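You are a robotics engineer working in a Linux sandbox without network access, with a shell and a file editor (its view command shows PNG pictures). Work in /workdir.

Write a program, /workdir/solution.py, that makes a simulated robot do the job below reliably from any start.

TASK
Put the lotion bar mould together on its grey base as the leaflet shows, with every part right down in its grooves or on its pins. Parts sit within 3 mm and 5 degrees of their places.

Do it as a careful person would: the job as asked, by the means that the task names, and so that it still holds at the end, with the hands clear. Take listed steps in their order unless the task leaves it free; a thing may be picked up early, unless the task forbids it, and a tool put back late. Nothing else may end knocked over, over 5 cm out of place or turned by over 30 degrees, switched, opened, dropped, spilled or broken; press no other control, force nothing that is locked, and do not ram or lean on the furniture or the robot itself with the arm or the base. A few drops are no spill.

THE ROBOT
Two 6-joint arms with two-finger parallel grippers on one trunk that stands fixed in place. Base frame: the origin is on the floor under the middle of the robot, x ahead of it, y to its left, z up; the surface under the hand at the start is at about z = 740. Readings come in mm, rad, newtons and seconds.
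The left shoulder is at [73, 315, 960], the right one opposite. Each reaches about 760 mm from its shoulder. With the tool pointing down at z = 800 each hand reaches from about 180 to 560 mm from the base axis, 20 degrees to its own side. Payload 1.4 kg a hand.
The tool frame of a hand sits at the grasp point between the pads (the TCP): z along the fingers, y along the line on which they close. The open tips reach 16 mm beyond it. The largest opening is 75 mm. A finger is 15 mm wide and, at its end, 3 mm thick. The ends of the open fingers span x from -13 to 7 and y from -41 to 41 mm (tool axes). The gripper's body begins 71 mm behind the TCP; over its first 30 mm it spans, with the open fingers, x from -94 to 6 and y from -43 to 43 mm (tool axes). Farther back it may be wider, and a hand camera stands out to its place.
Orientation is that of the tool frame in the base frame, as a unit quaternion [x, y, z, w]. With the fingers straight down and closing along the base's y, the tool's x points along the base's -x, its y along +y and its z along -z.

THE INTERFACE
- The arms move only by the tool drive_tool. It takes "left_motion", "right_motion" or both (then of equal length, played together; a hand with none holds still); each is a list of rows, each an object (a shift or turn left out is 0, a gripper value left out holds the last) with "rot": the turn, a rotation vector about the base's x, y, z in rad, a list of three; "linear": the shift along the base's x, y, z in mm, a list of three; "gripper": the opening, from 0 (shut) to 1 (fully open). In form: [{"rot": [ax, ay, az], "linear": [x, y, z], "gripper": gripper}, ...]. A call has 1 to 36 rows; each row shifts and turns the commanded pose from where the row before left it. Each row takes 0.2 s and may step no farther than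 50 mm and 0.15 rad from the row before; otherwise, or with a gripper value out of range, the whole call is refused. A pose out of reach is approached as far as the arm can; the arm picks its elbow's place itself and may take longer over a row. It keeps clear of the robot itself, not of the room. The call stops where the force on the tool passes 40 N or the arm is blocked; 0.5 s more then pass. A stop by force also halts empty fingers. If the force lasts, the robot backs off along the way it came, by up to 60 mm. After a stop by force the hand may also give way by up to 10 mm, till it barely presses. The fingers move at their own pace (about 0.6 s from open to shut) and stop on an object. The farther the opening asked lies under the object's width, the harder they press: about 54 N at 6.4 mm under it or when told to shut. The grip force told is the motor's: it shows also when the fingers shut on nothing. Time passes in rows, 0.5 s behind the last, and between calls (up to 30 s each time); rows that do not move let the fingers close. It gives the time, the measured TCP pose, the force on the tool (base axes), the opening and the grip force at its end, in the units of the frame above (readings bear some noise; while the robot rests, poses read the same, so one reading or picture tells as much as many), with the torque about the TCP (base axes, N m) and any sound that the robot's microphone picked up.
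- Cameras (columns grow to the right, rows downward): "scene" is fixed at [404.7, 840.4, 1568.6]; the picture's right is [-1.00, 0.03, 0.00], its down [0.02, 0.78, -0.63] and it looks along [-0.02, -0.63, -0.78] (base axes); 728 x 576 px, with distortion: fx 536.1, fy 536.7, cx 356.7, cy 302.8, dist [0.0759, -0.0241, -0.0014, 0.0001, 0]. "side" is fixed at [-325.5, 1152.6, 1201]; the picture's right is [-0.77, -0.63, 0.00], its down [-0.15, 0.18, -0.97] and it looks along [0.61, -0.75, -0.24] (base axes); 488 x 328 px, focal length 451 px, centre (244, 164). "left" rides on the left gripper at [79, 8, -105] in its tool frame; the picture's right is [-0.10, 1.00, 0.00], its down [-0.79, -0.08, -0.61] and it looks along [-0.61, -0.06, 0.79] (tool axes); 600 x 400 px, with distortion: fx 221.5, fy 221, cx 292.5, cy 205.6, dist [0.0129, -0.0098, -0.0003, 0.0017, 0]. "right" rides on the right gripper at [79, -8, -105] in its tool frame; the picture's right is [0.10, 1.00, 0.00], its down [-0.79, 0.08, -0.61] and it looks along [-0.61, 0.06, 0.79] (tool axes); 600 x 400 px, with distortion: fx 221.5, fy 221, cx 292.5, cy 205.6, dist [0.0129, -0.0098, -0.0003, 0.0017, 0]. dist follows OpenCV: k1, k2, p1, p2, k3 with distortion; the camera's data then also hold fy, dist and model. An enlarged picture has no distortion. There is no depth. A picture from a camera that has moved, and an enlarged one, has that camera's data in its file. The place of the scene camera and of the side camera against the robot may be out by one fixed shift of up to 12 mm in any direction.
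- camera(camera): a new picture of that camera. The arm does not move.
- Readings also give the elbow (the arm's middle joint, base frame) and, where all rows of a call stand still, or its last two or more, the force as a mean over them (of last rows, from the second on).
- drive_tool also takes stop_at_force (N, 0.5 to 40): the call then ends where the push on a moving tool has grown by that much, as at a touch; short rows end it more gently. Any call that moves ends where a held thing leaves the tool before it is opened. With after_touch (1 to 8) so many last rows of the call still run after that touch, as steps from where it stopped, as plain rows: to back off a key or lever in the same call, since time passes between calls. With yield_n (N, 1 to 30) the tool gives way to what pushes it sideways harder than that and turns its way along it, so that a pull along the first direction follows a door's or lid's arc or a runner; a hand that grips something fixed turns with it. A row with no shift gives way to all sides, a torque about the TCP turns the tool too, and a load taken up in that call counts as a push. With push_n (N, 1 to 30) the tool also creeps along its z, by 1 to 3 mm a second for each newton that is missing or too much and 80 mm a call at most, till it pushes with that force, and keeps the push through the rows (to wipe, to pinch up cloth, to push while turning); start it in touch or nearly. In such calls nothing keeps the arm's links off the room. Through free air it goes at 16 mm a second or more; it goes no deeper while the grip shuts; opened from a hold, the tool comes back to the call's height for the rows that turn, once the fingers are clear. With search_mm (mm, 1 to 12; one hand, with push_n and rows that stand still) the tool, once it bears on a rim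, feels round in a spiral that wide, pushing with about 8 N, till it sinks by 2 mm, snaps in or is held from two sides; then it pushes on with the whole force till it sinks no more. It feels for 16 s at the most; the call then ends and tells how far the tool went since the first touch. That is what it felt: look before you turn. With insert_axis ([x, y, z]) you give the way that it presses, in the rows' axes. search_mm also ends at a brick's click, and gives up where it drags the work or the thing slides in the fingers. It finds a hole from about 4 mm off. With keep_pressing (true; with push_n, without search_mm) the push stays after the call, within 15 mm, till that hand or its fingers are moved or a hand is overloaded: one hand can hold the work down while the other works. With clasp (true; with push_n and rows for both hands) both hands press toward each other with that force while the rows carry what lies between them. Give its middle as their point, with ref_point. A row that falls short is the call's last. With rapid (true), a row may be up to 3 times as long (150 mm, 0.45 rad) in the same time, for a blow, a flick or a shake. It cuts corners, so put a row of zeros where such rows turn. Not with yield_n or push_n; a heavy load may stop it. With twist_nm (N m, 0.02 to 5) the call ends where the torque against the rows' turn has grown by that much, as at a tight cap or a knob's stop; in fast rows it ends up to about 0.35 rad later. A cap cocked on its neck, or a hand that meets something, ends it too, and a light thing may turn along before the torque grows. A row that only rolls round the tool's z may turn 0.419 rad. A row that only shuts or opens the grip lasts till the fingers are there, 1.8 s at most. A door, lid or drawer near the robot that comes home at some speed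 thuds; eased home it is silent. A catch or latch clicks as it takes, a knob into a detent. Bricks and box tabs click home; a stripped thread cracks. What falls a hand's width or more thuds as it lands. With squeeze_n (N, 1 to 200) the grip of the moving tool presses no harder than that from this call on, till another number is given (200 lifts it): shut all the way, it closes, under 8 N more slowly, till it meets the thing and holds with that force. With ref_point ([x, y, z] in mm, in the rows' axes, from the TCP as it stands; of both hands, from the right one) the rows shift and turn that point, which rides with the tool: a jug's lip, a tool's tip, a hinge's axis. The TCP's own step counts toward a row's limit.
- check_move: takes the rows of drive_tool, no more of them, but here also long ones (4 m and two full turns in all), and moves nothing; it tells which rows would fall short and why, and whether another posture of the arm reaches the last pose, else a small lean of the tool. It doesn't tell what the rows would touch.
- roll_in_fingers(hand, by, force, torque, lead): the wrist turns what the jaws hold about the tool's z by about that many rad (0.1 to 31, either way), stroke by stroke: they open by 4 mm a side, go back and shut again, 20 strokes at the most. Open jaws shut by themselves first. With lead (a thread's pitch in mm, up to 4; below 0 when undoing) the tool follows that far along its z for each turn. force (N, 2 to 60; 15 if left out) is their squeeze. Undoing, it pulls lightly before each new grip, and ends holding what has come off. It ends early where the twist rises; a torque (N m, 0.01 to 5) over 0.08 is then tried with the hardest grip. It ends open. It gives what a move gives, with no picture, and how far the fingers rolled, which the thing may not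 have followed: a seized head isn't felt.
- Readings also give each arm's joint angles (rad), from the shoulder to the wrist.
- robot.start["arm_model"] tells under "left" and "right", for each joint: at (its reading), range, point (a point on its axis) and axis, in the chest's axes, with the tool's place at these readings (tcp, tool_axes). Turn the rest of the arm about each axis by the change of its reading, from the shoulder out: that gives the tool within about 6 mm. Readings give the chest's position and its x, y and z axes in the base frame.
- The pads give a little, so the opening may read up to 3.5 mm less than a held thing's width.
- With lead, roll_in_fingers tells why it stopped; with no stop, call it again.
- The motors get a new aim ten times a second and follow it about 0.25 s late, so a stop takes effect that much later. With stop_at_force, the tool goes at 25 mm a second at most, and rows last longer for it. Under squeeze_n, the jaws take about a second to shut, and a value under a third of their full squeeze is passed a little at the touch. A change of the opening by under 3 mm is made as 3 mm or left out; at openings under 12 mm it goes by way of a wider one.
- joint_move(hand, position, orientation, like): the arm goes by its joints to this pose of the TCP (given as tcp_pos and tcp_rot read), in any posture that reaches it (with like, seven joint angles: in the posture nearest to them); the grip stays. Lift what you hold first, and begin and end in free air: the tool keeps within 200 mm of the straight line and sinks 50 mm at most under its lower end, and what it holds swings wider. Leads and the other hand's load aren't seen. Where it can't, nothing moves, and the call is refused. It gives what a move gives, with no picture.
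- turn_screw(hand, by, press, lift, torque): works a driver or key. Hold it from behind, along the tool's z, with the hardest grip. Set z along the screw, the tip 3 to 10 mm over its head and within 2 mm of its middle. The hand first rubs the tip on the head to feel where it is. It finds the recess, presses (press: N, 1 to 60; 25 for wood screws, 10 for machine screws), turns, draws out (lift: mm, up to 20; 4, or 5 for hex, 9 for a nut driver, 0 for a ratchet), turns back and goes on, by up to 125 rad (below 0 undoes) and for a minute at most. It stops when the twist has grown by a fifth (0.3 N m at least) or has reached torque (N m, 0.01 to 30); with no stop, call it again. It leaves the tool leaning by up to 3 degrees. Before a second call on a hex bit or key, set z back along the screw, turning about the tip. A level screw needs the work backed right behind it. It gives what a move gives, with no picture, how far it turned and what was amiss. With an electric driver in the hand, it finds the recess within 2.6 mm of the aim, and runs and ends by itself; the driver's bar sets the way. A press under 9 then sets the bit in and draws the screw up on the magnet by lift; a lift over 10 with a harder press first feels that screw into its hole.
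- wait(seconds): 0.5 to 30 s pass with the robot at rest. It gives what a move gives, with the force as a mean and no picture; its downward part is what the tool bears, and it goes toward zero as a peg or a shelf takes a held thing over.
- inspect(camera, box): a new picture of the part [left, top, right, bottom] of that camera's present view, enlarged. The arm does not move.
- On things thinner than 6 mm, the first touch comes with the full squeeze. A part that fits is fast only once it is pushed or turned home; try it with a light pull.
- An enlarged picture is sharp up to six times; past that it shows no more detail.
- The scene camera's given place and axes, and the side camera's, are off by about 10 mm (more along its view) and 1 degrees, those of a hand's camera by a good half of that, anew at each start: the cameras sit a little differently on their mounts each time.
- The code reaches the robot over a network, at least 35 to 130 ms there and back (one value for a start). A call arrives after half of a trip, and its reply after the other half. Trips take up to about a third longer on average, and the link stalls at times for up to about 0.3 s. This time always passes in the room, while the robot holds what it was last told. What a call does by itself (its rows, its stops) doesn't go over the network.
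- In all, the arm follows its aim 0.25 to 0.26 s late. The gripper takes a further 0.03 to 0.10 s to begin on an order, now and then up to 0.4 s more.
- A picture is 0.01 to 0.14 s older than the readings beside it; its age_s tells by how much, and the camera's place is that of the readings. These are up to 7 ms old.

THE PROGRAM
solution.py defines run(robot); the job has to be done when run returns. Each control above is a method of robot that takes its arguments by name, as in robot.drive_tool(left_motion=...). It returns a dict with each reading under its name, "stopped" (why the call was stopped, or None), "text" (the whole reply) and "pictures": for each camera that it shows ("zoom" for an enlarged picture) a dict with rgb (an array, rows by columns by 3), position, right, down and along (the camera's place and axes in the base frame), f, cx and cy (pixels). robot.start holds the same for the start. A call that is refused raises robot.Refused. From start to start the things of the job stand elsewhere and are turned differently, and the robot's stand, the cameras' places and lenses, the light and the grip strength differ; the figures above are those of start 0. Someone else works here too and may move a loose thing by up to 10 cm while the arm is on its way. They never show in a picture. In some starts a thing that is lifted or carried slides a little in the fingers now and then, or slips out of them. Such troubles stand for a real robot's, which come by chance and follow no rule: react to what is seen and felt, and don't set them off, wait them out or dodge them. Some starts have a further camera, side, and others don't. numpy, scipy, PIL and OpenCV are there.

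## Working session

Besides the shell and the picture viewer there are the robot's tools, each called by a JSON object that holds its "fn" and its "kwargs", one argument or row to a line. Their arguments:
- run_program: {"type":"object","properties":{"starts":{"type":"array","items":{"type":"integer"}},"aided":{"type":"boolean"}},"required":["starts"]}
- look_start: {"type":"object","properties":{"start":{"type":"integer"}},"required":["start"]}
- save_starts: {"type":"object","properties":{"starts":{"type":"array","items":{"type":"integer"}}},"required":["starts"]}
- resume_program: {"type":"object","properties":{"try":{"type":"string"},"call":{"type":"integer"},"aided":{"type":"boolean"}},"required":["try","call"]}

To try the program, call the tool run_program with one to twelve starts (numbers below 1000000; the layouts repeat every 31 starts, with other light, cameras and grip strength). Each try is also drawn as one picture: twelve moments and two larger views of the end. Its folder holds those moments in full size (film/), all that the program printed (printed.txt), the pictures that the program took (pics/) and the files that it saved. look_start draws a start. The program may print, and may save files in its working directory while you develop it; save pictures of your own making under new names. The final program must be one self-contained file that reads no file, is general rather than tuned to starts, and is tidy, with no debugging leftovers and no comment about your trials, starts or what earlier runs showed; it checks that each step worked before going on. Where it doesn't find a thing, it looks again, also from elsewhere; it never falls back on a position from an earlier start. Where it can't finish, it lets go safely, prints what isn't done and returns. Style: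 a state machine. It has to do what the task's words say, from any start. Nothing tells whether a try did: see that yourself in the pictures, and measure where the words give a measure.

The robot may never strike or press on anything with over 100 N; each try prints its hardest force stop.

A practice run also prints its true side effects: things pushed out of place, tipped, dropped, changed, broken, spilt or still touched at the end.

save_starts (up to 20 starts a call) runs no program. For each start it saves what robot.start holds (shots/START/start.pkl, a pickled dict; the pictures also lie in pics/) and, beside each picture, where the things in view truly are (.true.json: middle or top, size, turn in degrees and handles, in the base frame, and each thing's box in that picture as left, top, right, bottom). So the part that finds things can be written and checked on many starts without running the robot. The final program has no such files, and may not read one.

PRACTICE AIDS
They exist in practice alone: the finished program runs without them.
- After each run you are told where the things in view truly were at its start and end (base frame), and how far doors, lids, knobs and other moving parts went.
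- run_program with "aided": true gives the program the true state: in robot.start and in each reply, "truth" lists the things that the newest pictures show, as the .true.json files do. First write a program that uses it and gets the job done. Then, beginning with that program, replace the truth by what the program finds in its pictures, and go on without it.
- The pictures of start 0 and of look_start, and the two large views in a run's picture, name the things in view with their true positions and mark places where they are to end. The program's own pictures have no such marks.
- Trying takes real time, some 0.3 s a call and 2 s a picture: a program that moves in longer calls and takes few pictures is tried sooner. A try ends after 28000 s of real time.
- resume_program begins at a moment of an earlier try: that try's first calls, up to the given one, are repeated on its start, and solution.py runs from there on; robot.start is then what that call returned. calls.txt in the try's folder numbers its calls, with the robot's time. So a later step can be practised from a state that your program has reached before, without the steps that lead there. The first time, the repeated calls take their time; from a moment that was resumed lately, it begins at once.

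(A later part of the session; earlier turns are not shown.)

```bash
cd /workdir; cat src/e_*.py src/f_*.py
```

```text
# ------------------------------------------------------------------ cameras and arms

def camera_pose(picture):
    return pose(picture["position"], turn_of(np.c_[picture["right"], picture["down"], picture["along"]]))


class Camera(Frame):
    """A camera on an arm or, without one, fixed in the room."""

    def __init__(self, belief, robot, name, arm=None):
        picture = robot.start["pictures"][name]
        self.mount = camera_pose(picture) if arm is None else inverse(arm.reading) @ camera_pose(picture)
        super().__init__(belief, arm, self.mount, spread(13, 1.0) if arm is None else spread(6, 0.35))
        self.robot, self.name = robot, name
        self.lens = picture["f"], np.array([picture["cx"], picture["cy"]])
        self.frame_size = np.array(picture["rgb"].shape[1::-1])

    def picture(self, region=None):
        region = [0, 0, *self.frame_size] if region is None else region
        picture = self.robot.inspect(camera=self.name, box=[float(v) for v in region])["pictures"]["zoom"]
        if self.parent:
            self.parent.reading = camera_pose(picture) @ inverse(self.mount)
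        return View(picture)

    def unsettle(self, degrees):
        """Allow that the camera looks another way than was believed."""
        if self.parent:
            self.belief.loosen(self.parent.columns[6:], np.full(6, degrees * DEG))
        else:
            self.loosen(3 * degrees, 0.3 * degrees)

    def region_around(self, points):
        """The part of the camera's frame that shows these points of the world."""
        pixels = to_pixels(apply(inverse(self.pose()), points), *self.lens)
        low, high = np.clip([pixels.min(0) - 15, pixels.max(0) + 15], 0, self.frame_size)
        half = self.frame_size / 2 * np.clip(((high - low) / self.frame_size).max(), 0.3, 0.6)
        middle = np.clip((low + high) / 2, half, self.frame_size - half)
        return np.r_[middle - half, middle + half]


def eased(count):
    share = np.arange(1, count + 1) / count
    return share ** 2 * (3 - 2 * share)


def line(start, goal, pace):
    """Poses along a straight way, on average pace mm apart; a degree counts as 4 mm."""
    length = max(np.linalg.norm(goal[:3, 3] - start[:3, 3]), 4 * angle_of(inverse(start) @ goal) / DEG)
    return [blend(start, goal, share) for share in eased(int(length / pace) + 2)]


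class Arm(Frame):
    """One arm. Its pose is the tool's true one: the reading, corrected by the errors of the joints.

    Of the twelve errors (local), six last and six change with every move. The joints stick,
    so each is aimed past its goal by its dead band, and by what it has lately fallen short.
    """

    LASTING, PASSING = np.full(6, 1.3 * DEG), np.array([0.13, 0.12, 0.12, 0.12, 0.12, 0.1]) * DEG
    DEAD_BAND = np.array([0.13, 0.37, 0.12, 0.19, 0.19, 0.13]) * DEG

    def __init__(self, belief, robot, name):
        super().__init__(belief, None, np.zeros(12), np.r_[self.LASTING, self.PASSING])
        start = robot.start
        self.robot, self.name = robot, name
        self.side = 1 if name == "left" else -1
        chest = pose(start["chest position"], turn_of(np.array(start["chest axes"]).T))
        self.kinematics = Kinematics(start["arm_model"][name], chest)
        self.joints, self.reading = self.kinematics.home, self.kinematics.tool
        self.aimed, self.shortfall = self.reading, np.zeros(6)
        self.width = self.opening = start[name + "_width"]
        self.camera = Camera(belief, robot, name, self)
        self.held = None

    def true_joints(self):
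        return self.joints + self.local[:6] + self.local[6:]

    def pose(self):
        return self.kinematics.forward(self.true_joints())[0] @ inverse(
            self.kinematics.forward(self.joints)[0]) @ self.reading

    def jacobian(self):
        result = np.zeros((6, len(self.belief.covariance)))
        result[:, self.columns] = np.tile(self.kinematics.forward(self.true_joints())[1], 2)
        return result

    def correct(self, step):
        self.local = self.local + step

    def links(self, joints):
        """The arm behind the gripper's underside, as rods: both ends and a radius."""
        tool = self.kinematics.forward(joints)[0]
        points = [*self.kinematics.skeleton(joints), apply(tool, (-45, 0, -100))]
        return [(a, b, 45) for a, b in zip(points, points[1:])] + [(points[-1], apply(tool, self.camera.mount[:3, 3]), 25)]

    def pieces(self, camera):
        """Convex pieces, as corner points in the world, that cover what a camera may see of the arm."""
        tool, cube = self.pose(), np.array(list(itertools.product((-1, 1), repeat=3)))
        rods = [] if camera is self.camera else self.links(self.true_joints())
        return ([apply(tool, piece) for piece in gripper_pieces(self.width)]
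                + [np.r_[a + radius * cube, b + radius * cube] for a, b, radius in rods])

    def gap_to(self, other, tool, other_tool):
        """The room between the links of both arms with their tools at these poses."""
        (points, radii), (other_points, other_radii) = (
            (np.concatenate([np.linspace(a, b, 8) for a, b, _ in rods]), np.repeat([rod[2] for rod in rods], 8))
            for rods in (self.links(self.solve(tool)), other.links(other.solve(other_tool))))
        return (np.linalg.norm(points[:, None] - other_points, axis=2) - radii[:, None] - other_radii).min()

    def solve(self, tool):
        joints = self.kinematics.solve(tool)
        if self.kinematics.margin(joints) < -4:
            raise Trouble(f"the {self.name} hand cannot reach there")
        return joints

    def rows_along(self, path, opening=None):
        """Rows that take the true joint angles through those of the path, one row for each."""
        here = self.kinematics.solve(self.pose())
        here = self.true_joints() if here is None else here
        low, high = self.kinematics.limits.T + np.array([[0.01], [-0.01]])
        low[2] = self.kinematics.straight + 0.15
        rows, before, lead = [], here, np.zeros(6)
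        for joints in path:
            if abs(joints - before).max() > 1e-9:
                lead = self.DEAD_BAND * np.clip((joints - before) / (0.06 * DEG), -1, 1)
            self.goal = self.joints + joints - here
            aim = self.kinematics.forward(np.clip(self.goal + self.shortfall + lead, low, high))[0]
            step, turn = aim[:3, 3] - self.aimed[:3, 3], turn_of(aim @ inverse(self.aimed))
            pieces = int(max(np.linalg.norm(step) / 49, np.linalg.norm(turn) / 0.148)) + 1
            rows += [{"linear": list(step / pieces), "rot": list(turn / pieces)}] * pieces
            self.aimed, before = aim, joints
        if opening is not None:
            self.opening = opening
            rows[0] = {**rows[0], "gripper": opening / FULL_OPENING}
        return rows

    def straight_path(self, goals, pace):
        stops = [self.pose()] + list(goals)
        return [self.solve(tool) for start, goal in zip(stops, stops[1:]) for tool in line(start, goal, pace)]

    def raised(self, tool, floor):
        """The pose, lifted as far as it takes to have the fingertips and their load above a floor."""
        points = [(0, y, FINGERTIP) for y in (-40, 40)]
        if self.held:
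            points = np.r_[points, apply(self.held.local, self.held.shape.corners)]
        return shift(z=max(0.0, floor - apply(tool, points)[:, 2].min())) @ tool

    def high_path(self, goal, floor):
        """A way that rises to the floor, keeps above it, and ends at the goal or straight over it."""
        up, over = self.raised(self.pose(), floor), self.raised(goal, floor)
        first, last = self.solve(up), self.solve(over)
        count = max(np.linalg.norm(over[:3, 3] - up[:3, 3]) / 28, abs(last - first).max() / 0.085)
        path = self.straight_path([up], 14) if up[2, 3] > self.pose()[2, 3] + 3 else []
        for share in eased(int(count) + 3):
            joints = first + share * (last - first)
            higher = self.kinematics.solve(self.raised(self.kinematics.forward(joints)[0], floor))
            path.append(joints if higher is None else higher)
        return path

    def glide(self, *goals, pace=5.0, free=True):
        drive({self: self.rows_along(self.straight_path(goals, pace))}, free)

    def grip(self, opening, **options):
        """Move the fingers alone."""
        self.opening = opening
        reply = self.robot.drive_tool(**{self.name + "_motion": [{"gripper": opening / FULL_OPENING}]}, **options)
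        self.note(reply)

    def note(self, reply):
        """Take in the readings after a move."""
        joints = np.array(reply[self.name + "_joint angles"])[Kinematics.JOINTS]
        travel = abs(joints - self.joints).max()
        self.joints, self.width = joints, reply[self.name + "_width"]
        *vector, scalar = reply[self.name + "_tcp_rot"]
        sine = np.linalg.norm(vector)
        self.reading = pose(reply[self.name + "_tcp_pos"], np.array(vector) / sine * 2 * np.arctan2(sine, scalar))
        self.belief.loosen(self.columns[:6], np.full(6, 0.15 * DEG * travel))
        self.local[:6] += 0.3 * self.local[6:]
        self.local[6:] = 0
        self.belief.reset(self.columns[6:], self.PASSING)
        return travel


def drive(rows_by_arm, free=True):
    """Play rows on one arm or both. Only a move through free air tells what the joints fall short by."""
    robot = next(iter(rows_by_arm)).robot
    length = max(map(len, rows_by_arm.values()))
    for first in range(0, length, 36):
        reply = robot.drive_tool(**{arm.name + "_motion": (rows + [{"linear": [0, 0, 0]}] * length)[:length][first:first + 36]
                                    for arm, rows in rows_by_arm.items()})
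        if reply["stopped"]:
            break
    for arm in rows_by_arm:
        travel = arm.note(reply)
        if reply["stopped"]:
            arm.aimed = arm.reading
        elif free:
            arm.shortfall += np.clip(0.25 + travel, 0, 0.75) * (arm.goal - arm.joints)
    if reply["stopped"]:
        raise Trouble(f"the move was stopped: {reply['stopped']}")


# ------------------------------------------------------------------ searching a picture for a shape

def edge_field(view, explained, blur):
    """Blurred, doubled edge directions (cos, sin), without the edges that known things explain."""
    image = view.image.astype(np.uint8)
    across, down = (cv2.Sobel(view.image, cv2.CV_32F, *order) / 8 for order in ((1, 0), (0, 1)))
    cosine, sine = (across ** 2 - down ** 2).sum(2), 2 * (across * down).sum(2)
    power = np.hypot(cosine, sine)
    edges = cv2.Canny(image, 10, 20, L2gradient=True) * (view.covered == 0)
    for pixel, normal in explained:
        along = 4 * normal[::-1] * (1, -1)
        cv2.line(edges, (pixel - along).round().astype(int), (pixel + along).round().astype(int), 0, 3)
    grain = cv2.medianBlur((60 * np.sqrt(power).clip(0, 4)).astype(np.uint8), 13) / 60
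    clearness = np.clip(np.sqrt(power) / (1.5 + 2.5 * grain) - 0.6, 0, 1)
    field = np.dstack([cosine, sine]) * ((edges > 0) * clearness / (power + 1e-3))[..., None]
    field = cv2.GaussianBlur(field, (0, 0), blur) * 2.4 * blur
    return (field / np.maximum(1, np.linalg.norm(field, axis=2))[..., None]).astype(np.float32)


def merit_of_places(view, field, shape, attitude, origins, to_camera):
    """How well the field shows the shape, in one attitude, at each of many origins."""
    lengths = np.linalg.norm(shape.edges[:, 1] - shape.edges[:, 0], axis=1)
    marks = (np.arange(110) + 0.5) * lengths.sum() / 110
    edge = np.searchsorted(np.cumsum(lengths), marks)
    tangents = (shape.edges[edge, 1] - shape.edges[edge, 0]) / lengths[edge, None]
    points = shape.edges[edge, 1] - tangents * (np.cumsum(lengths)[edge] - marks)[:, None]
    turn = (to_camera @ attitude)[:3, :3]
    origins = apply(to_camera, origins + attitude[:3, 3])
    eyes = -origins @ turn
    on_faces = np.c_[points < shape.low + 1, points > shape.high - 1].astype(np.float32)
    facing = np.c_[eyes < shape.low, eyes > shape.high].astype(np.float32) @ on_faces.T > 0
    (x, y, z), (tx, ty, tz) = (origins.T[:, :, None].astype(np.float32) + (turn @ points.T)[:, None].astype(np.float32),
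                               (turn @ tangents.T).astype(np.float32))
    x, y = x / np.maximum(z, 1), y / np.maximum(z, 1)
    columns, rows = (v * np.float32(view.focal) + np.float32(c) for v, c in zip((x, y), view.centre))
    found = cv2.remap(field, columns, rows, cv2.INTER_NEAREST)
    u, v = tx - x * tz, ty - y * tz
    agreement = (found[..., 0] * (v * v - u * u) - found[..., 1] * 2 * u * v) / (u * u + v * v + 0.05)
    return (agreement * facing).sum(1) / np.sqrt(facing.sum(1) + 1)


def likely_places(view, field, shape, attitudes, spots, to_camera, rest_height, count):
    """The best few distinct poses among all attitudes at all spots (x, y)."""
    found = []
    for attitude in attitudes:
        origins = np.c_[spots, rest_height(attitude, spots)]
        merit = merit_of_places(view, field, shape, attitude, origins, to_camera)
        found += [(merit[k], shift(*origins[k]) @ attitude) for k in np.argsort(-merit)[:12]]
    places = []
    for _, place in sorted(found, key=lambda entry: -entry[0]):
        if all(abs(apply(place, shape.corners) - apply(other, shape.corners)).max() > 14 for other in places):
            places.append(place)
        if len(places) == count:
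            break
    return places


def grid(xs, ys):
    return np.stack(np.meshgrid(xs, ys), -1).reshape(-1, 2).astype(float)


# ------------------------------------------------------------------ the scene

def distance_to(shape, place, points):
    """The least distance from some points to a solid."""
    local = apply(inverse(place), points)
    rough = np.linalg.norm(np.maximum(np.maximum(shape.low - local, local - shape.high), 0), axis=1)
    if rough.min() > 15:
        return rough.min()
    local = local[rough <= 15, None]
    outside = np.maximum(np.maximum(shape.boxes[:, 0] - local, local - shape.boxes[:, 1]), 0)
    return min(15, np.linalg.norm(outside, axis=2).min())


class Scene:
    """The board, the base and the fourteen parts, as the hand cameras have seen them."""

    LEAFLET = Shape("leaflet", [], [box((200 + 0.25 * z, 450), (-230, 200), (z - 20, z + 30)) for z in range(0, 300, 50)])

    def __init__(self, belief, arms):
        self.belief, self.arms = belief, arms
        self.board = Body(belief, BOARD, None, shift(500, 0, TABLE_HEIGHT + BOARD_HEIGHT),
                          spread((300, 300, 4), (0.1, 0.1, 30)))
        self.base = Body(belief, BASE, self.board, np.eye(4), spread((1, 1, 0.05), (0.02, 0.02, 0.5)))
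        self.parts = [Body(belief, shape, self.board, place, spread((0.7, 0.7, 0.2), (0.3, 0.1, 0.5)))
                      for shape, place in STOWED]
        self.camera, self.views, self.latest = None, [], None

    def bodies(self):
        return [self.base, self.board] + [part for part in self.parts if not part.lost]

    def other(self, arm):
        return self.arms[arm is self.arms[0]]

    def on_board(self, place):
        return inverse(self.board.pose()) @ place

    def photograph(self, camera, focus=None):
        """Take a whole picture, and an enlarged one around the focus if there is one."""
        self.camera, self.views = camera, [camera.picture()]
        if focus is not None:
            self.views.append(camera.picture(camera.region_around(focus)))
        pieces = [(arm, apply(inverse(camera.pose()), piece)) for arm in self.arms for piece in arm.pieces(camera)]
        for view in self.views:
            view.cover([piece for arm, piece in pieces if arm is camera.parent or piece[:, 2].min() > 20])

    def fit(self):
        """Fit the scene to the latest pictures; tells whether they bear out the well-known things."""
        arm = self.camera.parent
        bodies = [body for body in self.bodies() if body.parent is arm or body.parent not in self.arms]
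        loose = [body for body in bodies if body.parent is not None and (body.deviations() > spread(1.5, 1.5)).any()]
        anchors = [body for body in bodies if body not in loose and body.parent not in loose + self.arms]
        self.latest = Fit(self.belief, self.camera, self.views, bodies)
        self.latest.run(anchors)
        shown = sum(body.shown for body in anchors)
        return shown > 30 and sum(body.shown * body.match for body in anchors) > 0.42 * shown

    def look(self, camera, focus=None):
        """Take pictures and update all that they show."""
        self.photograph(camera, focus)
        for body in [self.base] + self.parts:
            body.loosen((0.05, 0.05, 0.01), (0.01, 0.01, 0.03))
        before = self.belief.save()
        for doubt in (0, 0.5, 1.0):
            camera.unsettle(doubt)
            if self.fit():
                return
            self.belief.restore(before)
        camera.unsettle(1.5)
        if not self.locate_base(80, 8):
            self.belief.restore(before)
            raise Trouble("the pictures do not match the kit")

    def jostle(self):
        """Allow for the play of the mould when something has touched it."""
        self.base.loosen((0.25, 0.25, 0.02), (0.02, 0.02, 0.1))
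        for part in self.parts:
            if part.seat is not None:
                part.rattle(part.seat, (0.5, 0.5, 0.08), (0.7, 0.7, 1.2) if part.shape is POST else (0.7, 0.05, 0.2))

    def calibrate(self, arm):
        """Find how the camera sits on the hand from its picture of the open fingers."""
        fingers = Body(self.belief, finger_outline(arm.width), arm, np.eye(4), spread(0.05, 0.03))
        view, before = arm.camera.picture(np.tile(arm.camera.frame_size, 2) * (0.2, 0.3, 0.8, 0.9)), self.belief.save()
        Fit(self.belief, arm.camera, [view], [fingers]).run([fingers])
        if fingers.match < 0.75:
            self.belief.restore(before)
        return fingers.match >= 0.75

    def locate_base(self, reach, turn):
        """Search the latest whole picture for the base, within so many mm and degrees of its believed place."""
        view, base, before = self.views[0], self.base, self.belief.save()
        places = likely_places(view, edge_field(view, [], 2.5), BASE, [turned(z=a) for a in range(-turn, turn + 1, 4)],
                               grid(*[np.arange(-reach, reach + 1, 5)] * 2), inverse(self.camera.pose()) @ base.pose(),
                               lambda _, spots: np.zeros(len(spots)), 4)
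        for place in places:
            self.belief.observe(base.against(self.camera), np.r_[place[:3, 3], turn_of(place)], spread(8, 3))
            if self.fit() and base.match > 0.5 and not self.board.refuted():
                return True
            self.belief.restore(before)
        return False

    def height_map(self, without):
        """The height above the board of whatever is uppermost, as a function of spots (x, y)."""
        corner, heights = np.array([-500, -750]), np.full((750, 500), -BOARD_HEIGHT, np.float32)
        solids = [apply(self.on_board(body.pose()), list(itertools.product(*solid.T))) for body in self.bodies()
                  if body is not without and not isinstance(body.parent, Arm) for solid in body.shape.boxes]
        for solid in sorted(solids, key=lambda points: points[:, 2].max()):
            outline = cv2.convexHull(((solid[:, :2] - corner) / 2).round().astype(np.int32))
            cv2.fillConvexPoly(heights, outline, solid[:, 2].max())
        return lambda spots: heights[tuple(np.clip((spots - corner) / 2 + 0.5, 0, (499, 749)).astype(int).T[::-1])]

    def find(self, part, attitudes):
        """Search the last picture for a lost part that rests on the board or beside it."""
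        view, samples, shape = self.views[-1], self.latest.samples[-1], part.shape
        to_camera = inverse(self.on_board(self.camera.pose()))
        spots = grid(np.arange(-260, 220, 4), np.arange(-560, 600, 4))
        seen = apply(to_camera, np.c_[spots, np.full(len(spots), 20)])
        shown = view.shows(seen)
        if not shown.any():
            return False
        known = np.array([body.confirmed() for body in self.latest.bodies])[samples.owner]
        field = edge_field(view, zip(samples.pixels[known], samples.normals[known]),
                           max(2.0, 2.3 * view.focal / np.median(seen[shown, 2])))
        height_at = self.height_map(part)

        def rest_height(attitude, spots):
            middles = apply(attitude, shape.middle + np.outer((-0.3, 0, 0.3), shape.high * (1, 0, 0)))
            return np.median([height_at(spots + middle[:2]) for middle in middles], 0) - apply(attitude, shape.corners)[:, 2].min()

        before, best = self.belief.save(), (0.0, None)
        part.lost = False
        for place in [self.on_board(part.pose())] + likely_places(view, field, shape, attitudes, spots[shown], to_camera, rest_height, 10):
            part.put(self.board, place, 2.5, 2.5)
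            if self.fit() and part.match > 0.55 and self.clearance(apply(part.pose(), shape.core), [part]) > 0:
                best = max(best, ((part.match - 0.4) * np.sqrt(part.shown), part.local), key=lambda entry: entry[0])
            self.belief.restore(before)
        part.lost = best[0] < 1.5
        if not part.lost:
            part.put(self.board, best[1], 2, 2)
        self.fit()
        return not part.lost

    def clearance(self, points, without=()):
        """The least distance from some points to the table, the leaflet and the things on the board."""
        board = self.board.pose()
        gaps = [apply(inverse(board), points)[:, 2].min() + BOARD_HEIGHT, distance_to(self.LEAFLET, board, points)]
        return min(gaps + [distance_to(body.shape, body.pose(), points) for body in self.bodies()
                           if body not in without and not isinstance(body.parent, Arm)])
```

```bash
cd /workdir; cat src/g_*.py; cat dev/t_plan.py
```

```text
# ------------------------------------------------------------------ grasps

# For fitting each shape: the height of the fingertips on it, and where along it they may take hold.
GRIP_HEIGHT = {POST: 33.0, WALL: 22.0, TEAL: 25.0, PINK: 27.0, BAR: -4.0}
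GRIP_SPOTS = {POST: (-2.0,), WALL: (-14, -40, -58, 2), TEAL: (-14, -40, -58, 2), PINK: (-3, 3),
              BAR: (-14, -32, 2)}
LEANS = (12, 18, 24, 29, 5, -3, -12)

# local: the tool in the part's frame; width: of the part between the fingers; depth: how far they reach down it
Grasp = namedtuple("Grasp", "cost local width depth kind")


def tool_at_tip(tip, lean):
    """The tool with its fingertips at a frame, leaning by so many degrees to point along its x."""
    return tip @ turned(y=180 - lean) @ shift(-1.8, 0, -FINGERTIP)


def tip_of(tool):
    return apply(tool, (1.8, 0, FINGERTIP))


def retreat(tool):
    """The steepest way up that keeps a part between the fingers."""
    way = np.array([0, 0, 1.0]) - tool[2, 1] * tool[:3, 1]
    return way / np.linalg.norm(way)


def stands(shape, place):
    return max((place @ relabel)[2, 2] for relabel in shape.symmetries) > np.cos(9 * DEG)


@functools.cache
def fitting_grasps(shape):
    """Grasps from above, across the thickness, with the camera over one end."""
    grasps = []
    for (index, relabel), spot, lean in itertools.product(enumerate(shape.symmetries), GRIP_SPOTS[shape], LEANS):
        grasps.append(Grasp(0.1 * abs(spot - GRIP_SPOTS[shape][0]) + 0.012 * (lean - LEANS[0]) ** 2,
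                            relabel @ tool_at_tip(shift(spot, 0, GRIP_HEIGHT[shape]), lean),
                            2 * shape.high[1], shape.high[2] - GRIP_HEIGHT[shape], (index, lean > 15)))
    return sorted(grasps, key=lambda grasp: grasp.cost)


def rescue_grasps(shape, place):
    """Grasps across any two long faces of a fallen part."""
    size, up, grasps = shape.high - shape.low, place[2, :3], []
    along = size.argmax()
    middle, spots = ((0, 0, POST_TOP / 2), (0, -10, 10, -18, 18)) if shape is POST else (shape.middle, range(-72, 73, 12))
    for across, top in itertools.permutations({0, 1, 2} - {along}):
        if abs(up[across]) > 0.82:
            continue
        full = min(size[top] - 0.6, 22)
        depths = (full + 4, full) if full < 10 else (full, 0.7 * full, 6.0)
        for sense, spot, depth, lean in itertools.product((1, -1), spots, depths, (0, 10, 20, 29, 38, -10, -20, -28)):
            x, z = sense * np.eye(3)[along], np.copysign(1, up[top]) * np.eye(3)[top]
            frame = pose(middle, turn_of(np.c_[x, np.cross(z, x), z]))
            tip = shift(spot, 0, size[top] / 2 - depth + PAD_HALF * abs(np.sin(lean * DEG)))
            cost = 0.03 * abs(spot) + 0.004 * (lean - 5) ** 2 + 30 / depth + 8 * up[across] ** 2
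            kind = (across, sense, np.sign(lean - 5) if shape is POST else int(spot / 40))
            grasps.append(Grasp(cost, frame @ tool_at_tip(tip, lean), size[across], depth, kind))
    return sorted(grasps, key=lambda grasp: grasp.cost)


@functools.cache
def gripper_points(side, width):
    """Points all over the fingers, the gripper's underside and the camera."""
    points = [(79, 8 * side, -105) + 15 * np.array(list(itertools.product((-1, 0, 1), repeat=3))),
              np.array(list(itertools.product(range(-94, 9, 10), range(-50, 51, 10), (-54,))))]
    for z in np.arange(FINGERTIP, -55, -4):
        back, inner, outer = (np.interp(-z, -FINGER[:, 0], column) for column in FINGER.T[1:])
        xs = np.linspace(min(back, -PAD_HALF), PAD_HALF, int((PAD_HALF - back) / 4) + 3)
        points.append([(x, sign * (width / 2 + y), z) for x in xs for y in (inner, outer) for sign in (-1, 1)])
    return np.concatenate(points)


def strain(arm, tools, slack=0.0):
    """A cost that grows as the poses come near the limits of the arm."""
    margin = np.inf
    for tool in tools:
        margin = min(margin, arm.kinematics.margin(arm.kinematics.solve(tool)))
        if margin < 1 - 3 * slack:
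            return np.inf
    return max(0.0, 20 - margin) ** 2 / 12


# ------------------------------------------------------------------ planning

# A pick starts a part on its way to a seat. A move is what the hand does next with the part that
# it holds: "fit" it, "set_down" at a rest, or "hand_over" from a pose of the tool to another grasp.
Pick = namedtuple("Pick", "cost part arm grasp opening seat", defaults=[None] * 5)
Move = namedtuple("Move", "cost state goal relabel grasp", defaults=[None] * 4)


def cheapest(*options):
    return min(options, key=lambda option: option.cost)


class Planner:
    """Finds hands and grasps that bring a part to one seat, in reach and clear of all else."""

    CARRY_HEIGHT = 92.0
    REST_COST, HAND_OVER_COST = 22.0, 35.0

    def __init__(self, scene, seat):
        self.scene, self.seat = scene, seat
        self.known = {}

    def _once(self, method, *arguments):
        key = (method.__name__, *((a.round(3) + 0.0).tobytes() if isinstance(a, np.ndarray) else a for a in arguments))
            self.known[key] = method(*arguments)

    def holding(self, arm, part, tool, opening, least=1.5, slack=0.0):
        """The cost of bringing a tool to a pose at a part, at least so many mm clear of the rest."""
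        rise = max(0.0, self.CARRY_HEIGHT + 15 - tip_of(self.scene.on_board(tool))[2])
        cost = strain(arm, (tool, shift(z=rise) @ tool), slack) if tool[2, 2] < -0.3 else np.inf
        if cost == np.inf:
            return cost
        points, way = apply(tool, gripper_points(arm.side, opening)), retreat(tool)
        gap = self.scene.clearance(points, [part])
        if gap < least - slack:
            return np.inf
        gap = min(gap + 4, self.scene.clearance(np.r_[points + 5 * way, points + 16 * way], [part]))
        return np.inf if gap < least - slack else cost + max(0.0, 6 - gap) ** 2

    def seating(self, arm, part, local, slack=0.0):
        """The move that fits a part, if it is held from above and across its thickness."""
        shape, base = part.shape, self.scene.base.pose()
        for relabel in shape.symmetries:
            hold = inverse(relabel) @ local
            if max(hold[0, 0], hold[2, 2]) < -0.78 and tip_of(hold)[0] < 25:
                if shape is BAR:
                    hold = shift(z=max(0.0, 4 - tip_of(hold)[2])) @ hold
                goals = [self.seat @ turn for turn in shape.symmetries if turn[2, 2] > 0]
                return cheapest(*(Move(self.holding(arm, part, base @ goal @ hold, 2 * shape.high[1] + 8, 1.5, slack),
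                                       "fit", goal, relabel) for goal in goals))
        return Move(np.inf)

    def meetings(self, giver):
        """Poses in which a hand can offer a part to the other, with their costs."""
        found = []
        for x, y, tilt, bearing, roll in itertools.product((340, 420), (-70, 70), (45, 30, 60), range(-30, 151, 30),
                                                           range(0, 360, 30)):
            tip = shift(x, y, self.scene.board.pose()[2, 3] + 150) @ turned(z=-giver.side * bearing)
            tool = tool_at_tip(tip @ turned(y=-tilt) @ turned(z=roll), 0)
            found.append((strain(giver, [tool]), tool))
        return sorted((entry for entry in found if entry[0] < 8), key=lambda entry: entry[0])

    def hand_over(self, giver, part, local, width):
        """The best way to pass a part to a grasp of the other hand that can fit it."""
        taker, best = self.scene.other(giver), Move(np.inf)
        fingers = cKDTree(apply(local, gripper_points(giver.side, width + 14)))
        for grasp in fitting_grasps(part.shape):
            cost = self.HAND_OVER_COST + grasp.cost + self._once(self.seating, taker, part, grasp.local).cost
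            way = [grasp.local @ shift(z=-back) for back in (0, 25, 70)]
            points = np.concatenate([apply(tool, gripper_points(taker.side, grasp.width + 18)) for tool in way])
            if cost > best.cost - 3 or fingers.query(points, distance_upper_bound=12)[0].min() < 12:
                continue
            for offer, tool in self._once(self.meetings, giver):
                place = tool @ inverse(local)
                tools = [place @ way[0], place @ way[2]]
                if cost + offer < best.cost - 1 and tools[0][2, 2] < -0.45 and self.is_high(part.shape, place):
                    total = cost + offer + strain(taker, tools)
                    if total < best.cost and min(giver.gap_to(taker, tool, pose_) for pose_ in tools) > 15:
                        best = Move(total, "hand_over", tool, None, grasp)
        return best

    def is_high(self, shape, place):
        return apply(self.scene.on_board(place), shape.corners)[:, 2].min() > self.CARRY_HEIGHT

    def finishing(self, arm, part, local, width, fallen):
        move = self._once(self.seating, arm, part, local)
        return self._once(self.hand_over, arm, part, local, width) if fallen and move.cost == np.inf else move

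    def rests(self, part, fallen):
        """Free places where a part can wait for another grasp: upright, and for a fallen one flat too."""
        scene, shape = self.scene, part.shape
        base, board = scene.base.pose(), scene.board.pose()
        spots = [base @ shift(x, y, BASE_TOP) for x in (-40, 10) for y in (-45, 0, 45)]
        if fallen:
            spots += [board @ shift(x, y) for x in (-100, -20) for y in (-250, -170, 170, 250)]
        attitudes = [np.eye(4)] * (shape not in (TEAL, PINK)) + [turned(90), turned(-90)] * (fallen and shape is not BAR)
        places = [base @ shift(x, 0, RIM) @ ACROSS for x in (-48, 0, 48)] if shape is BAR else []
        for spot, heading, attitude in itertools.product(spots, range(0, 180, 45), attitudes):
            corners = apply(attitude, shape.corners)
            places.append(spot @ turned(z=heading) @ shift(*-corners.mean(0)[:2], -corners[:, 2].min()) @ attitude)
        outline = np.concatenate([np.linspace(*edge, 20) for edge in np.array(box_edges((shape.low, shape.high)))])
        return [place for place in places if scene.clearance(apply(place, outline) + (0, 0, 9), [part]) > 8]

    def takes(self, part, place):
        """Yields the picks of a part at a place, the likeliest first; their costs come on demand."""
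        upright = stands(part.shape, place)
        for grasp in fitting_grasps(part.shape) if upright else rescue_grasps(part.shape, place):
            tool = place @ grasp.local
            for arm in self.scene.arms if tool[2, 2] < -0.5 else []:
                yield arm, grasp, functools.partial(self.take, part, arm, grasp, tool, 1.5 if upright else 0.3)

    def take(self, part, arm, grasp, tool, least):
        best = Pick(np.inf)
        for play in (14, 8):
            cost = grasp.cost + 0.5 * (14 - play)
            if cost < best.cost:
                cost += self.holding(arm, part, tool, grasp.width + play, least)
                best = cheapest(best, Pick(cost, part, arm, grasp, grasp.width + play, self.seat))
        return best

    def variety(self, part, place):
        """The best pick of each kind."""
        picks = {}
        for arm, grasp, take in self.takes(part, place):
            known = picks.get((arm, grasp.kind), Pick(np.inf))
            if grasp.cost < known.cost - 2:
                picks[arm, grasp.kind] = cheapest(known, take())
        return sorted((pick for pick in picks.values() if pick.cost < np.inf), key=lambda pick: pick.cost)

    def direct(self, part, place):
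        """The best pick at a place that needs no rest on its way."""
        best = Pick(np.inf)
        if not stands(part.shape, place):
            for pick in self._once(self.variety, part, place):
                if pick.cost < best.cost - self.HAND_OVER_COST:
                    move = self.finishing(pick.arm, part, pick.grasp.local, pick.grasp.width, True)
                    best = cheapest(best, pick._replace(cost=pick.cost + move.cost))
            return best
        for arm, grasp, take in self.takes(part, place):
            onward = self._once(self.seating, arm, part, grasp.local).cost if grasp.cost < best.cost else np.inf
            if grasp.cost + onward < best.cost:
                pick = take()
                best = cheapest(best, pick._replace(cost=pick.cost + onward))
        return best

    def resting(self, arm, part, local, width, fallen, bound):
        """The best move to a rest from which the part can be fitted, if it costs less than a bound."""
        shape, options = part.shape, []
        for place, relabel in itertools.product(self._once(self.rests, part, fallen), shape.symmetries):
            flat = not stands(shape, place)
            cost = self.REST_COST + self.holding(arm, part, place @ relabel @ local, width + 8, 0.2 if flat else 1.5)
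            options.append((cost + self.HAND_OVER_COST * flat, cost, place, relabel))
        best = Move(np.inf)
        for least, cost, place, relabel in sorted(options, key=lambda option: option[0]):
            if least >= min(bound, best.cost - 8):
                break
            best = cheapest(best, Move(cost + self._once(self.direct, part, place).cost, "set_down",
                                       inverse(self.scene.base.pose()) @ place @ relabel))
        return best

    def pick(self, parts):
        """The best start for bringing one of the parts to the seat."""
        best = cheapest(*(self.direct(part, part.pose()) for part in parts))
        if best.cost > self.REST_COST:
            picks = [pick for part in parts for pick in self._once(self.variety, part, part.pose())]
            for pick in sorted(picks, key=lambda pick: pick.cost):
                if pick.cost + self.REST_COST < best.cost - 8:
                    fallen = not stands(pick.part.shape, pick.part.pose())
                    move = self.resting(pick.arm, pick.part, pick.grasp.local, pick.grasp.width, fallen, best.cost - pick.cost)
                    best = cheapest(best, pick._replace(cost=pick.cost + move.cost))
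        return best
from dbg import *
from prog import *
import json,sys
class R: pass
def world(s):
    r=R(); r.start=pickle.load(open(f'/workdir/shots/{s}/start.pkl','rb')); b=Belief(); A=[Arm(b,r,h) for h in('left','right')]; S=Scene(b,A); seen={}
    for c in ['scene','left','right','side']:
        for th in json.load(open(f'/workdir/shots/{s}/pics/000_{c}.true.json'))['things']: seen[(th['name'],tuple(th.get('centre',th.get('top',[]))))]=th
    td=[k[1] for k in seen if k[0]=='teal divider']; bx,by=td[0][0],max(t[1] for t in td)+147
    S.board.local=shift(bx,by,749)
    for p,th in zip([p for p in S.parts if p.shape is WALL],[t for k,t in seen.items() if k[0]=='mould wall']): p.local=shift(th['centre'][0]-bx,th['centre'][1]-by,th['centre'][2]-770)@turned(z=th['yaw'])
    S.base.local=shift(max(-125,390-bx)); return S,bx,by
def desc(k):
    g=k.grasp.local; return '%s%d/%d%s=%d'%(k.arm.name[0].upper(),round(tip_of(g)[0]),round(np.arcsin(-(g[:3,2]@np.cross(g[:3,1],(0,0,1))))/DEG),'n' if k.opening-k.grasp.width<10 else '',k.cost)
if __name__=='__main__':
  for s in ([int(a) for a in sys.argv[1:]] or range(31)):
    S,bx,by=world(s); out=[]; t=time.time()
    try:
      for shape,seats in STEPS:
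        parts=[p for p in S.parts if p.shape is shape]; seats=list(seats); out.append('|'); keep=None
        while seats:
            ks=[k for k in (Planner(S,x).pick(parts) for x in ([keep] if keep is not None else seats)) if k.cost<np.inf]
            if not ks: raise Trouble('no plan')
            k=max(ks,key=lambda k:k.cost); P=Planner(S,k.seat); m=P.seating(k.arm,k.part,k.grasp.local)
            if m.cost>22: m=cheapest(m,P.resting(k.arm,k.part,k.grasp.local,k.grasp.width,False,m.cost))
            k.part.put(S.base,m.goal,1,1); out.append(('' if m.state=='fit' else '*')+desc(k)); keep=k.seat
            if m.state=='fit': seats=[x for x in seats if x is not k.seat]; parts.remove(k.part); keep=None
            if len(out)>35: raise Trouble('loop')
    except Trouble as e: out.append(str(e))
    print(s,int(bx),int(by),' '.join(out),'t%.0f'%(time.time()-t),flush=True)
```

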